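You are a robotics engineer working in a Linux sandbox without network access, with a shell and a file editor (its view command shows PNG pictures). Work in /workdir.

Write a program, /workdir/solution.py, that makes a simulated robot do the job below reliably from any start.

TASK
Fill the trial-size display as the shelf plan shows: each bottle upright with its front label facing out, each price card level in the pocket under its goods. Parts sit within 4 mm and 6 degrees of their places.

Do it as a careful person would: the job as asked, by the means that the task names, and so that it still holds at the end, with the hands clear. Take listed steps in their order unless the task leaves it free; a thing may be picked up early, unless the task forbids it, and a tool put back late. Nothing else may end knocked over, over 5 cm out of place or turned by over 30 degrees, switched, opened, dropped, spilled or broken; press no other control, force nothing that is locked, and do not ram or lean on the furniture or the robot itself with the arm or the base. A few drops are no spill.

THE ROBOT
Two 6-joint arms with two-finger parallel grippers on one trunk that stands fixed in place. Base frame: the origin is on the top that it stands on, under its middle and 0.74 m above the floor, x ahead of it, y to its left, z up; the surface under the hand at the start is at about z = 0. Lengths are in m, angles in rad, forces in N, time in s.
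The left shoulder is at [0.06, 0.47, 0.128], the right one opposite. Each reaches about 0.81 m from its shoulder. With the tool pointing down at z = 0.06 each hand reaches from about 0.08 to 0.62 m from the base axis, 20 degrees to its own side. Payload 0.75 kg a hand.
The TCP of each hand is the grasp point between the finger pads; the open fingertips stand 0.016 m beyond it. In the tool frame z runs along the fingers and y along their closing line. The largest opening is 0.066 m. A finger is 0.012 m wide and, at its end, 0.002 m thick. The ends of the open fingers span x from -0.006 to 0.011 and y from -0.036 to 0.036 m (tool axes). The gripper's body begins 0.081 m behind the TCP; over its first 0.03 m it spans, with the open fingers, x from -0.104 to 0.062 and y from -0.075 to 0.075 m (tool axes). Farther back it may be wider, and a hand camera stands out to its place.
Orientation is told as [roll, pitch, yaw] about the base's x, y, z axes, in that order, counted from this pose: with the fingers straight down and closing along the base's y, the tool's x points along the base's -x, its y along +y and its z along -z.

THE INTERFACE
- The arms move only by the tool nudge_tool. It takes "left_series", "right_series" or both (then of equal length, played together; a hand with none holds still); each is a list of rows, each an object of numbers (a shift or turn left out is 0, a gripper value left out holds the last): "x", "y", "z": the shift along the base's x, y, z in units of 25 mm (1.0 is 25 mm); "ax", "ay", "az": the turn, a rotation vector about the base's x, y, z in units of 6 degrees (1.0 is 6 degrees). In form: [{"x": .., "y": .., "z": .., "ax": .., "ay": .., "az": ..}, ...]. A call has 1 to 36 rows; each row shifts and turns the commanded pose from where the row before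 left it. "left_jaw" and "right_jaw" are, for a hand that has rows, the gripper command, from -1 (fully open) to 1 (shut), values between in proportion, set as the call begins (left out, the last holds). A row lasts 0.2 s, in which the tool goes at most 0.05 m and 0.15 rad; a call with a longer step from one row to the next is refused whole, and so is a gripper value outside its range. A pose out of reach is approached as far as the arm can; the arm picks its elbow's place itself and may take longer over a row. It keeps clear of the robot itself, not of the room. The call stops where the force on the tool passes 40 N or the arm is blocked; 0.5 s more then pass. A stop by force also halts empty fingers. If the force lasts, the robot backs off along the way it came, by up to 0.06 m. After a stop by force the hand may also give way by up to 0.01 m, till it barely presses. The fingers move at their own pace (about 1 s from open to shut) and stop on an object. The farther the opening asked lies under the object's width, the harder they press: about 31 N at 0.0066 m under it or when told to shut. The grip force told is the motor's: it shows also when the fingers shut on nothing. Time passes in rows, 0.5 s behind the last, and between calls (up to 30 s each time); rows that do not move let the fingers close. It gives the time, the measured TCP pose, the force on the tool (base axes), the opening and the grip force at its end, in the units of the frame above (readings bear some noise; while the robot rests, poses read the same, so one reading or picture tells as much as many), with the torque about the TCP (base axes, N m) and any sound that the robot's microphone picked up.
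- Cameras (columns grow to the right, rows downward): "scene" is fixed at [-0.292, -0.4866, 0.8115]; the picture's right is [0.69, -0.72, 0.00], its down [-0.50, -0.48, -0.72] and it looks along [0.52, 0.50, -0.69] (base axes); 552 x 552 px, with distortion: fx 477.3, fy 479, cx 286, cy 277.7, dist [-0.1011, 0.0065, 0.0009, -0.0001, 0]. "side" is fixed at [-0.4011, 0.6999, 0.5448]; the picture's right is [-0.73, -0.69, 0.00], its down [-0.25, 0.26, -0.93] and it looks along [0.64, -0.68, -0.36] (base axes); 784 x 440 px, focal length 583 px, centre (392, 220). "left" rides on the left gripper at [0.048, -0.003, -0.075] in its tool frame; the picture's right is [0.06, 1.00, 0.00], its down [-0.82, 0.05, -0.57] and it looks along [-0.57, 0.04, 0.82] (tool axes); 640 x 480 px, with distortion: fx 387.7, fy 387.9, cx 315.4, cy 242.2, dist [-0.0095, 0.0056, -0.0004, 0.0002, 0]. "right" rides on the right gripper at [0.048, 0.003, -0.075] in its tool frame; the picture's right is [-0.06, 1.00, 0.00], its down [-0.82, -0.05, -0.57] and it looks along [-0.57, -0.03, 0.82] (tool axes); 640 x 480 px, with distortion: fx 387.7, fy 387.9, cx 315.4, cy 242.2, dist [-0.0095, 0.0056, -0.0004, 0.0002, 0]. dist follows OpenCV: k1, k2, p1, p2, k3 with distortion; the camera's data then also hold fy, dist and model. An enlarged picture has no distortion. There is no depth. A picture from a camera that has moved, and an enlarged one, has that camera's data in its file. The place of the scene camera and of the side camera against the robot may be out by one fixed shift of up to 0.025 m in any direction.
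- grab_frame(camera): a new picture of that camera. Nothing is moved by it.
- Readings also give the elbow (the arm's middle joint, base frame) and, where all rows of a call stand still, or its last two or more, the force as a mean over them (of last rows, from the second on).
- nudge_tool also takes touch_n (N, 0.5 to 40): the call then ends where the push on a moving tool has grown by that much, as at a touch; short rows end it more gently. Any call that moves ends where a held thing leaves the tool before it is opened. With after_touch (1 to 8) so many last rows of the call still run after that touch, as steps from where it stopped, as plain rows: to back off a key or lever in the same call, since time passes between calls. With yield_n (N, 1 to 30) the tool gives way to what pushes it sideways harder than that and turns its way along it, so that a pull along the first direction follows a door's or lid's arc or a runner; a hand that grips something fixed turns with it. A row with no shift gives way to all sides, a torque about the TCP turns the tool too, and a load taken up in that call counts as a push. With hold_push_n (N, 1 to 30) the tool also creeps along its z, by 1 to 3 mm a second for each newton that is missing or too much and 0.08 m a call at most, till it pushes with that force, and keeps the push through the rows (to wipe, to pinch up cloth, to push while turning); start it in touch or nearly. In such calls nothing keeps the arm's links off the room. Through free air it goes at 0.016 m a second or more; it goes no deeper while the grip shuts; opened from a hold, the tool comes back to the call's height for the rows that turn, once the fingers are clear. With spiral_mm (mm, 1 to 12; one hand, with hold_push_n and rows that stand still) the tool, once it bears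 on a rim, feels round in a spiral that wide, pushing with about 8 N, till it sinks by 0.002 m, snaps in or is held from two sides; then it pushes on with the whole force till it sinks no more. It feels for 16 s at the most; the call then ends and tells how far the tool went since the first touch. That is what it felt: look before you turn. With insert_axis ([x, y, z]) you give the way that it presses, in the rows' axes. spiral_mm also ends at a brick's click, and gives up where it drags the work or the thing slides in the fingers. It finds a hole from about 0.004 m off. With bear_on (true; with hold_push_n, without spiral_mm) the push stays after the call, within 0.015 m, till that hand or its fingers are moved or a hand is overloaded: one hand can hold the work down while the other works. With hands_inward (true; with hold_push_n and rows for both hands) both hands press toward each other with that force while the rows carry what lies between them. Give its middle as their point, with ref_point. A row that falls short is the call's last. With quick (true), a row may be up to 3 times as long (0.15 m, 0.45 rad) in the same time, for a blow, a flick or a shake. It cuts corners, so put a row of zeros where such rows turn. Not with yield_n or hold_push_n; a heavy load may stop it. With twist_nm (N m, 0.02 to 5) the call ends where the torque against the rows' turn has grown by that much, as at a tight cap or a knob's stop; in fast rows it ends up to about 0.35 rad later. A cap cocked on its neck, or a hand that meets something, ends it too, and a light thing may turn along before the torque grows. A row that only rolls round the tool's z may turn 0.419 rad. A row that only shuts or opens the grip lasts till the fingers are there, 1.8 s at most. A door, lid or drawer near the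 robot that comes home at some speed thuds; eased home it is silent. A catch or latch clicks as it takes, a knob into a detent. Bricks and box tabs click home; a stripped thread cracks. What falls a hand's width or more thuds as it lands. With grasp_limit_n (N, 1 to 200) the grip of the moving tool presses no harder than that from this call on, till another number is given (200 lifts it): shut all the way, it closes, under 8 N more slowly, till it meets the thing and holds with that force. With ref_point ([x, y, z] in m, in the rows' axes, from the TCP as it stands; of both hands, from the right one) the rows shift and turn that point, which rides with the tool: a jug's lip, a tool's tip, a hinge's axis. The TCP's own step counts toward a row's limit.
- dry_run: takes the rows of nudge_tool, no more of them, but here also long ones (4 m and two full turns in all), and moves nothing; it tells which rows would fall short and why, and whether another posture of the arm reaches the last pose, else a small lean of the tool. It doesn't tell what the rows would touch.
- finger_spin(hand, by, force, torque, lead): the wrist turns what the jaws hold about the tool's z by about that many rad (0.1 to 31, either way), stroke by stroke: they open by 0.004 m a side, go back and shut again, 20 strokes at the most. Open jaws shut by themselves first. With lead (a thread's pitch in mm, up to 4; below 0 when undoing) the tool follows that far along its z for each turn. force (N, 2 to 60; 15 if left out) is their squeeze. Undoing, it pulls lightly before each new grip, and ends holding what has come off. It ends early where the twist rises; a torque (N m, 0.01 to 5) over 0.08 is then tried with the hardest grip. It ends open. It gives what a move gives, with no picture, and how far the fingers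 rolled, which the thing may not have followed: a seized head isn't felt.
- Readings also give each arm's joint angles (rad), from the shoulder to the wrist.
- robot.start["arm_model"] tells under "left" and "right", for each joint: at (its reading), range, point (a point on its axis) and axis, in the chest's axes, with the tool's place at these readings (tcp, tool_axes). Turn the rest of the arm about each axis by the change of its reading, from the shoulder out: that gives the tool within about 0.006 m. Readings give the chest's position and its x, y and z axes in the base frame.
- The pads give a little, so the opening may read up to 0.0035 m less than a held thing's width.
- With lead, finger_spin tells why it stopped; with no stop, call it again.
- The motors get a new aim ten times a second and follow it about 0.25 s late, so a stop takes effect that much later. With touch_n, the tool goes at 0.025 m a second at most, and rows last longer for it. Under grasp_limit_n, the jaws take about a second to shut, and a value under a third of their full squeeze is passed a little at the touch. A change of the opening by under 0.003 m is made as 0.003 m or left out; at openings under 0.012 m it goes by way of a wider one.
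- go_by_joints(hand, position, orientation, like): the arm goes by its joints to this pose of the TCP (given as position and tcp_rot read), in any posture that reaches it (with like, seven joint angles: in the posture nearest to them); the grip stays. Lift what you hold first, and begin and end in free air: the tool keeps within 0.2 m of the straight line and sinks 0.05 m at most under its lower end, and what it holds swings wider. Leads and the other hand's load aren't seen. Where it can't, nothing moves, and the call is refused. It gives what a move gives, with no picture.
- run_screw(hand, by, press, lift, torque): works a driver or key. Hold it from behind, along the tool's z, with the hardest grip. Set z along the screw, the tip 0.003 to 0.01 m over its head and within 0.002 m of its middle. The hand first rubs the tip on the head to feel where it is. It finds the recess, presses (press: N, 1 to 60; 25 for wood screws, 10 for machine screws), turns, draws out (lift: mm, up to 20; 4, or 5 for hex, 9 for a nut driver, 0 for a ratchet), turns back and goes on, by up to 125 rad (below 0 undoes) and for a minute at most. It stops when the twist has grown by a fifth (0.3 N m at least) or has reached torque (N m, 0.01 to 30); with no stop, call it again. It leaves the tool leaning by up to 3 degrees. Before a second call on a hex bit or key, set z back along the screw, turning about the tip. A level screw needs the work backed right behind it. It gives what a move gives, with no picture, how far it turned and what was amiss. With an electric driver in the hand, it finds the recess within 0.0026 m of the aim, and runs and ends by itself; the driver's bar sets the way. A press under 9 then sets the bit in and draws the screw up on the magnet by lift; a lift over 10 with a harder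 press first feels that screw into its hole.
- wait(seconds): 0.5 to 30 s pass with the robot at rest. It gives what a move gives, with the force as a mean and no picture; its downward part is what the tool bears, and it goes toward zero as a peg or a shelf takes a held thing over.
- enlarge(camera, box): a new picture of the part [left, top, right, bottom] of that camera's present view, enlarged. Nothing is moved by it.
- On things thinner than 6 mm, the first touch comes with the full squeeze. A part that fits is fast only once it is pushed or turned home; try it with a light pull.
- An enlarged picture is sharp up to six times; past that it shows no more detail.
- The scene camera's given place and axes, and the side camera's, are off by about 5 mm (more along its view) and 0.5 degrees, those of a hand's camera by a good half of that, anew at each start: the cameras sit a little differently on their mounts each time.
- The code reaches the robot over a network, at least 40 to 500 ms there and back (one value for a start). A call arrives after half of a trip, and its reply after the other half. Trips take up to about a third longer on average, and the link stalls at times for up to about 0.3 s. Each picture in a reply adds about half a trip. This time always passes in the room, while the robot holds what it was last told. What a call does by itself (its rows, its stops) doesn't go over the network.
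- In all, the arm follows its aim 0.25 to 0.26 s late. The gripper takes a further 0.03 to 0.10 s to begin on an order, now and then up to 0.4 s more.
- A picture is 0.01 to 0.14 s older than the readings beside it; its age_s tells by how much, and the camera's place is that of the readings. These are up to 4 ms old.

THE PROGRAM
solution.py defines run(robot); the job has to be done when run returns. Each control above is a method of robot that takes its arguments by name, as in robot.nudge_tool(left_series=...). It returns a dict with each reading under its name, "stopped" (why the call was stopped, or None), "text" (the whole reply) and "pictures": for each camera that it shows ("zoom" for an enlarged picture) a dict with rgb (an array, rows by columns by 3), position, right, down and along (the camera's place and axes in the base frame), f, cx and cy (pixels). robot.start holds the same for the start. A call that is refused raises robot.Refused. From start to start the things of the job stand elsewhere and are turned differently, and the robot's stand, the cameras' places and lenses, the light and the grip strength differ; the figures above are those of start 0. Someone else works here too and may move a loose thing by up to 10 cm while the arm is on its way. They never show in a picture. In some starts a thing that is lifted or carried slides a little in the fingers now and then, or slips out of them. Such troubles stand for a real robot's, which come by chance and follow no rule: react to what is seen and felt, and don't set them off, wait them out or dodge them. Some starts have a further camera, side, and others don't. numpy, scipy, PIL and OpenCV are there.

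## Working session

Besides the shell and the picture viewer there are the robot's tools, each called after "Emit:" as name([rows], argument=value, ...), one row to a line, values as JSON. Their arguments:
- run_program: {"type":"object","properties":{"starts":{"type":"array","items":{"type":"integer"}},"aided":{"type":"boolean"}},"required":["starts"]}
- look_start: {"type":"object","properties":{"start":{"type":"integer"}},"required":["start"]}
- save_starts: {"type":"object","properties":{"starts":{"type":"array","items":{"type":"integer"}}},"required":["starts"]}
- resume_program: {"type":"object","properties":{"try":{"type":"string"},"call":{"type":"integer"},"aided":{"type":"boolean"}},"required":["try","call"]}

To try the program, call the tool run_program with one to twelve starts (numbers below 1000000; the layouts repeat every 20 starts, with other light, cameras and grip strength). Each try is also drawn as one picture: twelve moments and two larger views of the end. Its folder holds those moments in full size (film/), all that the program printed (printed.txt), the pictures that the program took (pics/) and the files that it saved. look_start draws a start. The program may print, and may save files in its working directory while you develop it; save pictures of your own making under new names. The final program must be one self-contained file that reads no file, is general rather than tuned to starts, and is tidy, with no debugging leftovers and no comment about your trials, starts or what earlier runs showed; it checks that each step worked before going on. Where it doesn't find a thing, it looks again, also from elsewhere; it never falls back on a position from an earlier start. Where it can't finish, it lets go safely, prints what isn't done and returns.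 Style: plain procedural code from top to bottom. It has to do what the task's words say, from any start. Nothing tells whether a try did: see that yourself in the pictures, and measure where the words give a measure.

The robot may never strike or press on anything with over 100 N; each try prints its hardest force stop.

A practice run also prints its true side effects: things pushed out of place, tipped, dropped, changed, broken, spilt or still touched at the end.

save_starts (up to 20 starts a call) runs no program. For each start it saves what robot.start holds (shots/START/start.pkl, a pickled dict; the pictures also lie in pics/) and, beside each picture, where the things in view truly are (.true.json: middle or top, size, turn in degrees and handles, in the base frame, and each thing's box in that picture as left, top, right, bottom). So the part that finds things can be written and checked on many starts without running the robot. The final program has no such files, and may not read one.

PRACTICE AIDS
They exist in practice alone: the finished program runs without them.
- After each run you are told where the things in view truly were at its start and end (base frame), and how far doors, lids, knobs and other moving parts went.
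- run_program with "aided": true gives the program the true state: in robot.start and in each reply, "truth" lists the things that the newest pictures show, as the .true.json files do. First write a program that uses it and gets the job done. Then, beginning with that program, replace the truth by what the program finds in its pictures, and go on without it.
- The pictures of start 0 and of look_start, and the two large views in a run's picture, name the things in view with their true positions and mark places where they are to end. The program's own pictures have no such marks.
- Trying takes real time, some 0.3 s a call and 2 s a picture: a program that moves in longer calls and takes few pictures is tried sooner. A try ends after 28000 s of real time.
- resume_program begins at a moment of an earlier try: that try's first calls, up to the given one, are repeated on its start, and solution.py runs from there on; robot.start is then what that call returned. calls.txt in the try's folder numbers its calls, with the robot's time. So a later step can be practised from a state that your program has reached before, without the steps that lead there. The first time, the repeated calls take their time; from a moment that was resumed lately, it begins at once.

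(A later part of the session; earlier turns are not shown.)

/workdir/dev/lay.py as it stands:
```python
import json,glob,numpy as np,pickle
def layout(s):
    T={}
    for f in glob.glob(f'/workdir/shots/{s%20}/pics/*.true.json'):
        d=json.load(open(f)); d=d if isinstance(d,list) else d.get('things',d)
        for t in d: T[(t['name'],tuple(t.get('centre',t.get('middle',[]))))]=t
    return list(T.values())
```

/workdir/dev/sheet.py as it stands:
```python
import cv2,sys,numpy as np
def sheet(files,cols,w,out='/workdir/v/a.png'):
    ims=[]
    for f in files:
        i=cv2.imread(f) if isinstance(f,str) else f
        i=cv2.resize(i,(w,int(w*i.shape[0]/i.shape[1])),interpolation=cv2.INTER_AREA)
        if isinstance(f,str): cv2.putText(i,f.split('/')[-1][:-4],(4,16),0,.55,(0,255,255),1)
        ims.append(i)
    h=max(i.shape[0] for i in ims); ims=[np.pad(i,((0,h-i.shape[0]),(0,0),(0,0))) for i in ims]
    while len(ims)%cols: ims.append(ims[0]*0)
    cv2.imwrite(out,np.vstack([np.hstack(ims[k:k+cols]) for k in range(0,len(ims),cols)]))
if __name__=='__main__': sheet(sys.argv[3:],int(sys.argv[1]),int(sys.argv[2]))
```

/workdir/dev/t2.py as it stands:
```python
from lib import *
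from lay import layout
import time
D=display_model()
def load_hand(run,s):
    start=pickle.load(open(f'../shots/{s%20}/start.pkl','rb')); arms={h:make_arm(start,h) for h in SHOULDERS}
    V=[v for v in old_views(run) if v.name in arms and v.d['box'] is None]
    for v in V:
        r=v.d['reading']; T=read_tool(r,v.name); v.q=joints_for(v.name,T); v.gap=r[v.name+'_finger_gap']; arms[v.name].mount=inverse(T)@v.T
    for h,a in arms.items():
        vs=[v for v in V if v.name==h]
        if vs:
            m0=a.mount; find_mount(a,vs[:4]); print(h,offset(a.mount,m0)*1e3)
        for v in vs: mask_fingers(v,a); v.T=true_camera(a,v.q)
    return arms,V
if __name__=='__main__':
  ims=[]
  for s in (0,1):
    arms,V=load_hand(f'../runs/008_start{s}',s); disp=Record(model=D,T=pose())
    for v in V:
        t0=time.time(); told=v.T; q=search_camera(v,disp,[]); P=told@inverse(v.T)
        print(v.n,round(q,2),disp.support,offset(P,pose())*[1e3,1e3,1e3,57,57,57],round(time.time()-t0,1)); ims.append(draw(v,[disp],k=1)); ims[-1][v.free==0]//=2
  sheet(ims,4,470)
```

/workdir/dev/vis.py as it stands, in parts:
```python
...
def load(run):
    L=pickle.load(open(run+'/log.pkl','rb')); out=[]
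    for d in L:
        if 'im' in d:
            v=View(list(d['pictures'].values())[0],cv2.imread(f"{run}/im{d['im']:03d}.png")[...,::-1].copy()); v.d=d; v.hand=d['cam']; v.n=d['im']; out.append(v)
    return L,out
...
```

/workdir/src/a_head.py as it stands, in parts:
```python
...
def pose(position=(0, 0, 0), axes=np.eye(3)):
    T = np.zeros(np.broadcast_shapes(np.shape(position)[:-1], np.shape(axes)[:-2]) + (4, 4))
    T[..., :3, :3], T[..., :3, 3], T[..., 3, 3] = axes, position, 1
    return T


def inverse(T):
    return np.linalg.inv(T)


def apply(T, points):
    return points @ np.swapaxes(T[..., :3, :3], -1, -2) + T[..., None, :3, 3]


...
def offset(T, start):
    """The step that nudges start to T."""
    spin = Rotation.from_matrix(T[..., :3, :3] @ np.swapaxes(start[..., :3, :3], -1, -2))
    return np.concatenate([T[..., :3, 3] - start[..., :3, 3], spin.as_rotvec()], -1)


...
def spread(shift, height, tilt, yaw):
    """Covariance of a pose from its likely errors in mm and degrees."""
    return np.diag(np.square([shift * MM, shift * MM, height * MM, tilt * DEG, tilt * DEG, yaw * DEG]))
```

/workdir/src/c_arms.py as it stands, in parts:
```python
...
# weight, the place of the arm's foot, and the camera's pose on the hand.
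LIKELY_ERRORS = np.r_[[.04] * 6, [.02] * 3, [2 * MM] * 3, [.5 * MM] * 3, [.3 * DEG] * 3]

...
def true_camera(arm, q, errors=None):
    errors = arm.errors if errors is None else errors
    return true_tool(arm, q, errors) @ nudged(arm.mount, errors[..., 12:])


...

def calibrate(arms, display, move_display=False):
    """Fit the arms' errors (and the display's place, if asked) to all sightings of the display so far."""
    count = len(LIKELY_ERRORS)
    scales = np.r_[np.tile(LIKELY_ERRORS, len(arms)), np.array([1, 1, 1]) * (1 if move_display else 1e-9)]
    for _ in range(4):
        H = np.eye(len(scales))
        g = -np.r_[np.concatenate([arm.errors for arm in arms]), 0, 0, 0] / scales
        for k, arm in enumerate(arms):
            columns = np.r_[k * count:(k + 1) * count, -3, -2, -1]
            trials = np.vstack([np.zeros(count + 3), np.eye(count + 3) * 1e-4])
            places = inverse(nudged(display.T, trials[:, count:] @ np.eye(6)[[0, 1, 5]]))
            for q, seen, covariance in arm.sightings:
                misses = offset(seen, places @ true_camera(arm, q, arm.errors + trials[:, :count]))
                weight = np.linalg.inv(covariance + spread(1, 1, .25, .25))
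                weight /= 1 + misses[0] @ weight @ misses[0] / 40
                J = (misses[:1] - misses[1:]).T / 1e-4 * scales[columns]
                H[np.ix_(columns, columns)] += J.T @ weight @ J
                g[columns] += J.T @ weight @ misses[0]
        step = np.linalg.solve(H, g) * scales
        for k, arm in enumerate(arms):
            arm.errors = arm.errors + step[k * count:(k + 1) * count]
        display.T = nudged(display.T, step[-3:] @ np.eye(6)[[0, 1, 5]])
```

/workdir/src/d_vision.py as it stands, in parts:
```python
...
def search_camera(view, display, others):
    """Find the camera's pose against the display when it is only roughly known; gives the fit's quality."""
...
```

```bash
cd /workdir/src; python3 - <<'E'
s=open('c_arms.py').read()
a=s.index("def calibrate")
s=s[:a]+'''def calibrate(arm):
    """Fit the arm's errors to all the camera poses that were measured against the display so far."""
    readings, seen, covariances = map(np.array, zip(*arm.sightings))
    trials = np.vstack([0 * LIKELY_ERRORS, np.diag(LIKELY_ERRORS) / 100])
    weights = np.linalg.inv(covariances + spread(1, 1, .25, .25))
    for _ in range(4):
        told = true_camera(arm, np.repeat(readings, len(trials), 0), np.tile(arm.errors + trials, (len(seen), 1)))
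        misses = offset(np.repeat(seen, len(trials), 0), told).reshape(len(seen), -1, 6)
        J, miss = (misses[:, :1] - misses[:, 1:]) * 100, misses[:, 0]
        pulls = J @ weights / (1 + np.einsum('ki,kij,kj->k', miss, weights, miss) / 40)[:, None, None]
        H = np.einsum('kai,kbi->ab', pulls, J) + np.eye(len(LIKELY_ERRORS))
        arm.errors = arm.errors + LIKELY_ERRORS * np.linalg.solve(H, np.einsum('kai,ki->a', pulls, miss) - arm.errors / LIKELY_ERRORS)


'''
s=s.replace("[2 * MM] * 3, [.5","[.015, .015, .002], [.5")
open('c_arms.py','w').write(s)
E
cd ../dev; cat > t4.py <<'E'
from t2 import *
import t2,lib
out=[]
for run,s in (('008_start0',0),('008_start1',1),('004_start1',1),('005_start9',9),('006_start4',4),('006_start2',2),('006_start26',26)):
    arms,V=load_hand(f'../runs/{run}',s); T=layout(s); y0=np.mean([t['centre'][1] for t in T if 'price card' in t['name']])
    disp=Record(model=D,T=pose((.3534,y0,0)))
    for v in V:
        try: q=search_camera(v,disp,[])
        except Exception as e: q=0
        if q>.42: arms[v.name].sightings.append((v.q,v.T,v.covariance))
    out.append((run,arms))
pickle.dump(out,open('/tmp/sight.pkl','wb'))
E
python3 t4.py >/dev/null; cat > t5.py <<'E'
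from lib import *
import lib
out=pickle.load(open('/tmp/sight.pkl','rb')); base=LIKELY_ERRORS.copy()
def test(name,show=False):
    E=[]
    for run,arms in out:
        for a in arms.values():
            S=list(a.sightings)
            if len(S)<6: continue
            for k in range(len(S)):
                a.sightings=S[:k]+S[k+1:]; a.errors*=0; calibrate(a); q,T,c=S[k]; P=true_camera(a,q)
                tip=apply(inverse(a.mount),np.zeros((1,3)))
                E.append(np.r_[(apply(T,tip)-apply(P,tip))[0]*1e3,offset(T,P)[3:]/DEG])
            a.sightings=S; calibrate(a)
            if show: print(run,a.name,len(S),a.errors*1e3)
    E=np.array(E); print(name,len(E),np.sqrt((E**2).mean(0)),np.median(abs(E),0))
test('full',True)
lib.LIKELY_ERRORS[6:9]=1e-5; test('noflex'); lib.LIKELY_ERRORS[:]=base
lib.LIKELY_ERRORS[12:15]=.004; lib.LIKELY_ERRORS[15:]=.04; test('mount',True); lib.LIKELY_ERRORS[:6]=1e-4;lib.LIKELY_ERRORS[6:9]=1e-5; test('mount only')
E
python3 t5.py
```

```text
004_start1 left 19 [ -7.91  -1.18  -4.94  24.61 -10.13 -24.47  -0.44  -3.07   2.8   -3.69  -1.05  -2.97  -0.51  -0.03   0.13  -1.27   2.27  -0.19]
004_start1 right 19 [ -9.02  -2.4   -3.44  28.8  -46.75  30.45  -1.05  -1.48  -0.45 -11.01  -1.86  -2.51  -0.09   0.28   0.06   3.02  -0.61  -0.96]
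005_start9 left 9 [-11.26  -6.23   8.36  53.42 -10.    20.84  -3.45   1.55  -5.07  -2.38  -4.97  -2.59  -0.15  -0.29   0.18  -5.34  -3.07   1.93]
006_start4 left 22 [ -2.2   -1.8    3.44  38.1   10.87 -10.32   4.63  -3.42  -2.46  -3.45  -4.84  -0.69  -0.03   0.21   0.05  -0.68  -1.08  -1.26]
006_start4 right 23 [-18.54 -14.08  10.46  22.73  36.52 -25.81   3.2    6.    -1.53   6.22   3.82   0.62  -0.99  -0.2   -0.22   1.83   9.67   0.36]
006_start2 left 23 [ -1.03 -15.26  -6.64  48.26  -8.04   1.41   8.66  19.43  -7.17  -3.84  -8.69   0.24  -0.64   0.33  -0.04  -2.48   1.21  -1.56]
006_start2 right 23 [-19.47 -27.8   -3.35  35.43  64.57 -53.83   8.21  15.39  -0.4   11.65   3.98  -0.17  -0.78  -0.05  -0.1    5.84   7.75  -0.84]
006_start26 left 21 [ -8.18 -12.58   9.7   50.47 -23.44  19.81   3.48   7.3   -6.63  -4.74  -6.3   -0.64  -0.6    0.21   0.03  -2.29   1.37  -0.69]
006_start26 right 22 [ 12.5    4.46   1.47 -62.15 -26.76 -14.45   0.48  -2.01  -2.59  -9.02   4.27  -0.84  -0.15  -0.1    0.08  -0.43  -1.26   0.24]
full 181 [1.31 9.47 1.26 0.2  0.53 0.11] [0.78 0.37 0.65 0.12 0.3  0.06]
noflex 181 [1.31 9.48 1.31 0.2  0.53 0.1 ] [0.78 0.38 0.7  0.12 0.3  0.06]
004_start1 left 19 [ -7.51   1.19  -6.44  24.71 -10.4  -13.54  -0.98  -3.76   4.24  -4.4   -0.4   -2.15  -0.85  -0.56   0.91  -1.51   2.82 -10.71]
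004_start1 right 19 [ -8.8   -1.94  -4.5   28.8  -46.73  17.44  -1.17  -1.18   0.22 -11.08  -2.23  -2.23  -0.19   1.08   0.49   3.47  -0.49  12.27]
005_start9 left 9 [-13.1   -5.06   7.04  52.92  -9.17  10.06  -3.94   0.56  -4.25  -2.32  -3.99  -1.25  -0.26  -0.21   1.99  -6.89  -3.47  11.15]
006_start4 left 22 [-0.89 -1.39  3.04 37.95 11.21 -4.7   4.48 -3.71 -2.04 -4.04 -5.18 -0.37 -0.07  0.19  0.48 -0.71 -1.19 -5.58]
006_start4 right 23 [-19.25 -11.78  10.77  22.17  35.77 -14.94   2.62   4.22  -4.67   5.14   3.69   0.04  -1.66  -0.89  -1.23   2.2   11.24 -11.23]
006_start2 left 23 [  0.95 -12.16  -8.21  48.16  -7.43   2.38   7.6   18.1   -8.82  -5.23  -8.82   0.33  -1.14   0.67   0.04  -2.72   1.64  -0.56]
006_start2 right 23 [-20.52 -24.68  -7.59  34.99  64.78 -30.32   7.31  16.    -2.14  10.31   3.54  -0.27  -1.49  -1.12  -0.23   6.97   9.46 -25.39]
006_start26 left 21 [ -6.28 -10.67   8.2   50.35 -23.18  12.42   2.74   6.64  -7.09  -6.12  -6.39  -0.11  -1.15   0.82   0.7   -2.77   2.08   8.66]
006_start26 right 22 [ 11.6    5.46  -0.42 -62.05 -25.74  -8.76   0.03  -1.95  -1.76  -9.66   4.3   -0.35  -0.32  -0.49   0.9   -0.41  -1.18  -6.42]
mount 181 [1.28 9.48 1.26 0.21 0.52 0.1 ] [0.74 0.4  0.68 0.13 0.27 0.06]
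mount only 181 [1.81 9.62 2.02 1.67 1.67 0.53] [1.34 0.71 1.51 0.43 0.9  0.26]
```

```bash
cd /workdir && ls -la . src dev && cat src/a_head.py src/b_models.py
```

```text
.:
total 40
drwxr-xr-x  9 agent agent 4096 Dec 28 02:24 .
drwxr-xr-x 22 root  root  4096 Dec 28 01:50 ..
drwxr-xr-x  2 agent agent 4096 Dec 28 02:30 dev
drwxr-xr-x  2 agent agent 4096 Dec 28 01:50 pics
drwxr-xr-x 15 agent agent 4096 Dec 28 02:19 runs
drwxr-xr-x 22 agent agent 4096 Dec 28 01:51 shots
-rw-r--r--  1 agent agent 3141 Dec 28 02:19 solution.py
drwxr-xr-x  2 agent agent 4096 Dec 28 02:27 src
drwxr-xr-x  3 agent agent 4096 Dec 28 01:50 start0
drwxr-xr-x  2 agent agent 4096 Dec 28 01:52 v

dev:
total 1024
drwxr-xr-x 2 agent agent   4096 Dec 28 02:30 .
drwxr-xr-x 9 agent agent   4096 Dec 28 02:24 ..
-rw-r--r-- 1 agent agent   2860 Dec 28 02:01 ba.py
-rw-r--r-- 1 agent agent   2012 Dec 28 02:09 base.py
-rw-r--r-- 1 agent agent   1597 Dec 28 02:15 c7.pkl
-rw-r--r-- 1 agent agent    820 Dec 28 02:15 c7.py
-rw-r--r-- 1 agent agent   2419 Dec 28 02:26 col.py
-rw-r--r-- 1 agent agent   1680 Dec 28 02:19 cover.py
-rw-r--r-- 1 agent agent    679 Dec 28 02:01 crop.py
-rw-r--r-- 1 agent agent    598 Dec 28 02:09 f1.py
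-rw-r--r-- 1 agent agent   1718 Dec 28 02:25 fing.py
-rw-r--r-- 1 agent agent    437 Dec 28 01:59 fit1.py
-rw-r--r-- 1 agent agent   8686 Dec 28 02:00 fit2.pkl
-rw-r--r-- 1 agent agent   1908 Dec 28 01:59 fit2.py
-rw-r--r-- 1 agent agent 897176 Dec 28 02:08 fit3.pkl
-rw-r--r-- 1 agent agent   1603 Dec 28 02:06 fit3.py
-rw-r--r-- 1 agent agent    558 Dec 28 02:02 k1.py
-rw-r--r-- 1 agent agent    733 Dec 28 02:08 k2.py
-rw-r--r-- 1 agent agent   1257 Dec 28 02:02 kin.py
-rw-r--r-- 1 agent agent    313 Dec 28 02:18 lay.py
-rw-r--r-- 1 agent agent   1709 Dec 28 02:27 lib.py
-rw-r--r-- 1 agent agent   1522 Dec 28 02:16 rect.py
-rw-r--r-- 1 agent agent    773 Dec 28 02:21 sag.py
-rw-r--r-- 1 agent agent   2631 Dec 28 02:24 shape.py
-rw-r--r-- 1 agent agent    672 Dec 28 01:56 sheet.py
-rw-r--r-- 1 agent agent   1118 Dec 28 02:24 t1.py
-rw-r--r-- 1 agent agent   1087 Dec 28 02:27 t2.py
-rw-r--r-- 1 agent agent    952 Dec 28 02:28 t3.py
-rw-r--r-- 1 agent agent    580 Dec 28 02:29 t4.py
-rw-r--r-- 1 agent agent    969 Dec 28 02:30 t5.py
-rw-r--r-- 1 agent agent   1493 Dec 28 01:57 tri.py
-rw-r--r-- 1 agent agent   6831 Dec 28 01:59 vis.py
-rw-r--r-- 1 agent agent   4836 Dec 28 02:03 vis2.py

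src:
total 52
drwxr-xr-x 2 agent agent  4096 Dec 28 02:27 .
drwxr-xr-x 9 agent agent  4096 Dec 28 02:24 ..
-rw-r--r-- 1 agent agent  2261 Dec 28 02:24 a_head.py
-rw-r--r-- 1 agent agent 10180 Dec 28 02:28 b_models.py
-rw-r--r-- 1 agent agent  4447 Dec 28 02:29 c_arms.py
-rw-r--r-- 1 agent agent 17099 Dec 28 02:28 d_vision.py
"""Fill the trial-size display as its shelf plan shows.

The program looks the top over with the hand cameras and fits models of the display, the plan, the
bottles and the cards to what it sees. The display also serves as the target on which the arms and
the cameras are calibrated. Bottles are carried by their caps and cards by their faces; each part
is measured in the hand before it is set down, and again after it was let go.
"""
from itertools import permutations
from types import SimpleNamespace as Record

import cv2
import numpy as np
from scipy.spatial.transform import Rotation

MM = 1e-3
DEG = np.pi / 180
UP = np.array([0, 0, 1.0])
rng = np.random.default_rng(0)


# ---------------------------------------------------------------- poses (4 x 4 matrices, or stacks of them)

def turn(vector):
    return Rotation.from_rotvec(vector).as_matrix()


def about(axis, angle):
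    return turn(np.multiply.outer(angle, np.eye(3)[axis]))


def pose(position=(0, 0, 0), axes=np.eye(3)):
    T = np.zeros(np.broadcast_shapes(np.shape(position)[:-1], np.shape(axes)[:-2]) + (4, 4))
    T[..., :3, :3], T[..., :3, 3], T[..., 3, 3] = axes, position, 1
    return T


def inverse(T):
    return np.linalg.inv(T)


def apply(T, points):
    return points @ np.swapaxes(T[..., :3, :3], -1, -2) + T[..., None, :3, 3]


def nudged(T, step):
    """T after a shift and a turn about its own origin, both in base axes."""
    return pose(T[..., :3, 3] + step[..., :3], turn(step[..., 3:]) @ T[..., :3, :3])


def offset(T, start):
    """The step that nudges start to T."""
    spin = Rotation.from_matrix(T[..., :3, :3] @ np.swapaxes(start[..., :3, :3], -1, -2))
    return np.concatenate([T[..., :3, 3] - start[..., :3, 3], spin.as_rotvec()], -1)


def length(v):
    return np.linalg.norm(v, axis=-1)


def unit(v):
    return v / (length(v)[..., None] + 1e-12)


def grid(*axes):
    return np.stack(np.meshgrid(*axes, indexing='ij'), -1).reshape(-1, len(axes)).astype(float)


def heading(T):
    return np.arctan2(-T[..., 0, 1], T[..., 1, 1])


def spread(shift, height, tilt, yaw):
    """Covariance of a pose from its likely errors in mm and degrees."""
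    return np.diag(np.square([shift * MM, shift * MM, height * MM, tilt * DEG, tilt * DEG, yaw * DEG]))


# ---------------------------------------------------------------- the things, in mm
# A thing's origin is the middle of its foot; its front faces -x and its z points up.

# How much an edge brightens each kind of channel, as weights on the roots of red, green and blue.
CHANNELS = {'light': (.5, .5, 0), 'dark': (-.35, -.35, -.3), 'pink': (.5, -1, .5), 'amber': (.7, .3, -1),
            'teal': (-1, .6, .4), 'any': (0, 0, 0)}
COLOURS = ['pink', 'amber', 'teal', 'dark', 'pale', 'yellow', 'slate', 'green', 'wood', 'red']

# sections: height, half depth, half width, side shift and squareness, from the foot to the top
# labels: half angle, foot and top of the front label's light part and of the back label
BOTTLES = {
    'floor cleaner': Record(
        colour='pink', cap='green', collar=125.6,
        sections=[(0, 12.4, 24.4, 0, 3.2), (3.8, 16.6, 27.6, 0, 3.2), (12, 16.9, 27.9, 0, 3.2), (45.4, 16.6, 27.1, 0, 3.3),
                  (95.1, 16.9, 28.2, 0, 3.3), (107.1, 16.3, 28.1, 0, 3), (114.8, 14.6, 22.9, 0, 2.6), (123.1, 11, 11.4, 0, 2.1),
                  (125.6, 10, 10, 0, 2), (125.6, 11.8, 11.8, 0, 2), (144.7, 11.8, 11.8, 0, 2), (145.7, 11, 11, 0, 2)],
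        labels=[(54.2, 24.3, 90.3), (50.3, 24, 90.1)]),
    'disinfectant': Record(
        colour='dark', cap='pale', collar=117.2,
        sections=[(0, 20.4, 20.4, 0, 2), (5.2, 22.7, 22.7, 0, 2), (88.7, 22.7, 22.7, 0, 2), (96.6, 21.4, 21.4, 0, 2),
                  (104.7, 16.7, 16.7, 0, 2), (112.7, 10.3, 10.3, 0, 2), (117.2, 9.5, 9.5, 0, 2), (117.2, 11.3, 11.3, 0, 2),
                  (130.8, 11.3, 11.3, 0, 2), (131.8, 10.5, 10.5, 0, 2)],
        labels=[(58.8, 43.1, 77.9), (50.4, 34.4, 77.8)]),
    'toilet cleaner': Record(
        colour='teal', cap='pale', collar=128.5,
        sections=[(0, 13.6, 28.2, 0, 3), (4.9, 17.4, 30.8, 0, 3.4), (83.6, 17.6, 31.3, 0, 3.5), (95.2, 16.8, 31.6, .2, 3),
                  (107, 14.1, 25.6, 6.8, 2.8), (119.2, 12.3, 18.7, 11.9, 2.5), (125, 11.5, 15, 11.5, 2.3), (128.5, 10, 10, 7.8, 2),
                  (128.5, 11.1, 11.1, 7.8, 2), (138.4, 11.1, 11.1, 7.8, 2), (138.4, 9, 8.2, 5.9, 2), (144, 5.5, 6.7, 3.1, 2),
                  (150, 2.5, 2, -1.9, 2)],
        labels=[(57, 26, 84.4), (53, 11, 84.7)]),
    'bathroom cleaner': Record(
        colour='amber', cap='pale', collar=126.6,
        sections=[(0, 14.1, 21.3, 0, 3.3), (3.8, 16.9, 24.2, 0, 3.3), (16.5, 17.1, 24.5, 0, 3.4), (26.3, 16.6, 22.7, 0, 3.7),
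                  (95.3, 16.8, 22.4, 0, 3.6), (106.5, 17.2, 24.2, 0, 3.5), (115, 17.2, 24.2, 0, 3.3), (121.7, 13.8, 17.6, 0, 2.6),
                  (126.6, 10, 10, 0, 2), (126.6, 12, 12, 0, 2), (144.9, 12, 12, 0, 2), (145.9, 11, 11, 0, 2)],
        labels=[(52.1, 27.6, 92.6), (47.4, 27.2, 92.7)]),
}


def edge_points(points, along, toward, channel, facing=(0, 0, 0), outer=0):
    """Rows of: point, direction, side on which the channel is higher, channel, face normal, outline flag."""
    parts = [points, along, toward, CHANNELS[channel], facing, [outer]]
    return np.hstack([np.broadcast_to(part, (len(points), np.shape(part)[-1])) for part in parts])


def line(start, end, toward, channel='light', facing=(0, 0, 0), outer=0, step=5):
    start, end = np.array(start, float), np.array(end, float)
    count = max(2, round(length(end - start) / step))
    points = start + np.outer((np.arange(count) + .5) / count, end - start)
    return edge_points(points * MM, unit(end - start), toward, channel, facing, outer)


def spots(points, normal, colour):
    """Rows of: point, surface normal and the number of the colour there."""
    return np.column_stack([points * MM, np.broadcast_to(normal, points.shape), np.full(len(points), COLOURS.index(colour))])


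def section_at(sections, z):
    return [np.interp(z, sections[:, 0], column) for column in sections.T[1:]]


def skin(z, depth, width, shift, squareness, angle):
    radius = (abs(np.cos(angle) / depth) ** squareness + abs(np.sin(angle) / width) ** squareness) ** (-1 / squareness)
    return np.stack(np.broadcast_arrays(-radius * np.cos(angle), shift + radius * np.sin(angle), z), -1)


def bottle_model(spec):
    sections = np.array(spec.sections, float)
    closed = np.vstack([sections[0] * [1, .01, .01, 1, 1], sections, sections[-1] * [1, .01, .01, 1, 1]])
    rings = np.vstack([np.linspace(a, b, int(length((b - a)[:3]) / 5) + 1, endpoint=False)
                       for a, b in zip(closed, closed[1:])] + [closed[-1]])
    angles = np.arange(48) * 2 * np.pi / 48
    mesh = skin(*rings.T[:, :, None], angles)
    middles = (mesh[1:] + mesh[:-1]) / 2
    normals = np.cross(np.diff(mesh, axis=0), np.roll(middles, -1, 1) - np.roll(middles, 1, 1))
    areas, normals = length(normals).ravel(), unit(normals)

    def surface(z, angle):
        return skin(z, *section_at(sections, z), angle)

    edges = []
    on_label = np.zeros(middles.shape[:2], bool)
    for middle, (half, foot, top) in zip((0, np.pi), spec.labels):
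        half *= DEG
        on_label |= (np.cos(angles - middle) > np.cos(half)) & (middles[..., 2] > foot) & (middles[..., 2] < top)
        across, upward = np.linspace(-.85, .85, 12) * half + middle, np.arange(foot + 3, top - 2, 3.)
        for z, angle, rise, swing in ((foot, across, -1, 0), (top, across, 1, 0),
                                      (upward, middle - half, 0, -1), (upward, middle + half, 0, 1)):
            z, angle = np.broadcast_arrays(z, angle)
            points = surface(z, angle)
            round_, up = unit(surface(z, angle + .01) - points), unit(surface(z + .1, angle) - points)
            edges.append(edge_points(points * MM, round_ if rise else up, rise * up + swing * round_, spec.colour,
                                     np.cross(up, round_)))
    on_cap = middles[..., 2] > spec.collar
    chosen = np.searchsorted(np.cumsum(areas) / areas.sum(), np.arange(110) * .618034 % 1)
    depth, width, height = sections[:, 1].max(), sections[:, 2].max(), sections[-1, 0]
    radius, _, side, _ = section_at(sections, spec.collar + 3)
    return Record(
        sections=sections * [MM, MM, MM, MM, 1], mesh=mesh * MM, middles=middles * MM, normals=normals,
        collar=spec.collar * MM, colour=spec.colour, labels=spec.labels, edges=np.vstack(edges),
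        spots=np.vstack([spots(middles.reshape(-1, 3)[[k]], normals.reshape(-1, 3)[k],
                               spec.cap if on_cap.flat[k] else 'pale' if on_label.flat[k] else spec.colour) for k in chosen]),
        boxes=np.array([[(-depth, -width, 0), (depth, width, spec.collar - 5)],
                        [(-radius, side - radius, spec.collar - 5), (radius, side + radius, height)]]) * MM,
        grip=np.array([0, side, spec.collar + 12]) * MM, thickness=2 * radius * MM)


def display_model():
    half, lip, rails = 181, (-79, 11.3), [(-59.5, 41, 9), (9.4, 71.2, 77.5)]
    boxes = [[(lip[0], -half, 0), (-68, half, lip[1])], [(-68, -half, 0), (9, half, 41)],
             [(9, -half, 0), (79.5, half, 71.2)], [(77.5, -half, 0), (79.5, half, 94.3)]]
    edges = [line((x, -half, z), (x, half, z), toward, outer=1)
             for x, z, toward in ((lip[0], 0, (-1, 0, -1)), (*lip, (-1, 0, 1)), (79.5, 94.3, (1, 0, 1)))]
    for front, floor, back in rails:
        boxes.append([(front, -half, floor), (front + 2.7, half, floor + 6)])
        edges += [line((front + 1.35 - 1.35 * s, -half, floor + 6), (front + 1.35 - 1.35 * s, half, floor + 6), (s, 0, 0))
                  for s in (-1, 1)]
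        for y in (-180, -90, 0, 90, 180):
            boxes.append([(front + 2.7, y - 1.35, floor), (back, y + 1.35, floor + 7.8)])
            edges += [line((front + 5, y + 1.35 * s, floor + 7.8), (back - 2, y + 1.35 * s, floor + 7.8), (0, -s, 0), step=2.5)
                      for s in (-1, 1) if y * s < 180]
    for s in (-1, 1):
        y = s * half
        edges += [line((a, y, 0), (b, y, 0), (0, s, -1), outer=1) for a, b in ((lip[0], -48), (-13, 57))]
        edges += [line((x, y, a), (x, y, b), (-1, s, 0), outer=1) for x, a, b in ((lip[0], 0, lip[1]), (-68, lip[1], 41), (9, 49, 71))]
        edges += [line((8.7, s * 75.3, 51.3), (8.7, s * 75.3, 70.7), (0, -s, 0), step=1.3),
                  line((8.7, -75.3, 61 + 9.7 * s), (8.7, 75.3, 61 + 9.7 * s), (0, 0, -s), step=2.5)]
    across = np.linspace(-165, 165, 10)
    return Record(boxes=np.array(boxes) * MM, edges=np.vstack(edges), spots=np.vstack([
        spots(grid([9], np.linspace(-68, 68, 14), [61]), (-1, 0, 0), 'yellow'),
        spots(grid([9], [-160, -110, 110, 160], [61]), (-1, 0, 0), 'slate'),
        spots(grid([-68], across, [20]), (-1, 0, 1), 'slate'), spots(grid([77], across, [82]), (-1, 0, 1), 'slate'),
        *[spots(grid([-50, -15, 20, 55], [s * half], [25]), (0, s, 0), 'slate') for s in (-1, 1)],
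        spots(grid([-105], across, [0]), UP, 'pale'), spots(grid([-60, -30, 0, 30, 60], [-215, 215], [0]), UP, 'pale')]))


def on_board(across, upward):
    """Points on the leaning face of the shelf plan; across runs to the left."""
    u, w = grid(across, upward).T
    return np.column_stack([w * np.sin(28 * DEG), u, 2 + w * np.cos(28 * DEG)])


def board_model():
    normal, lanes = (-np.cos(28 * DEG), 0, np.sin(28 * DEG)), np.array([148.5, 49.5, -49.5, -148.5])
    steps = [[(z * np.tan(28 * DEG) - 2, -210, z), (193, 210, z + 33.2)] for z in np.arange(8) * 33.2]
    return Record(boxes=np.array(steps) * MM, normal=normal, lanes=lanes, spots=np.vstack([
        spots(on_board(np.add.outer(lanes, [-42, -10, 20, 42]).ravel(), [27, 46]), normal, 'yellow'),
        spots(on_board([-198, -99, 0, 99, 198], [30, 60, 84]), normal, 'slate'),
        spots(on_board([-195, -99, 0, 99, 195], [105, 150, 200, 243]), normal, 'pale'),
        spots(on_board(lanes - 10, [66]), normal, 'pale')]))


def fingers_model():
    """The outline of the fully open fingers in the tool frame, as the hand's own camera sees it."""
    return Record(boxes=np.zeros((0, 2, 3)), edges=np.vstack([
        line((a[0], y, a[1]), (b[0], y, b[1]), toward, step=step) for y in (-33, 33) for a, b, toward, step in (
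            ((-.3, 15.9), (8, 15.9), UP, .5), ((-1.5, 14.9), (-8.4, -29), (-1, 0, 0), 1.5), ((9.6, 14.9), (22.1, -24), (1, 0, 0), 1.5))]))
```

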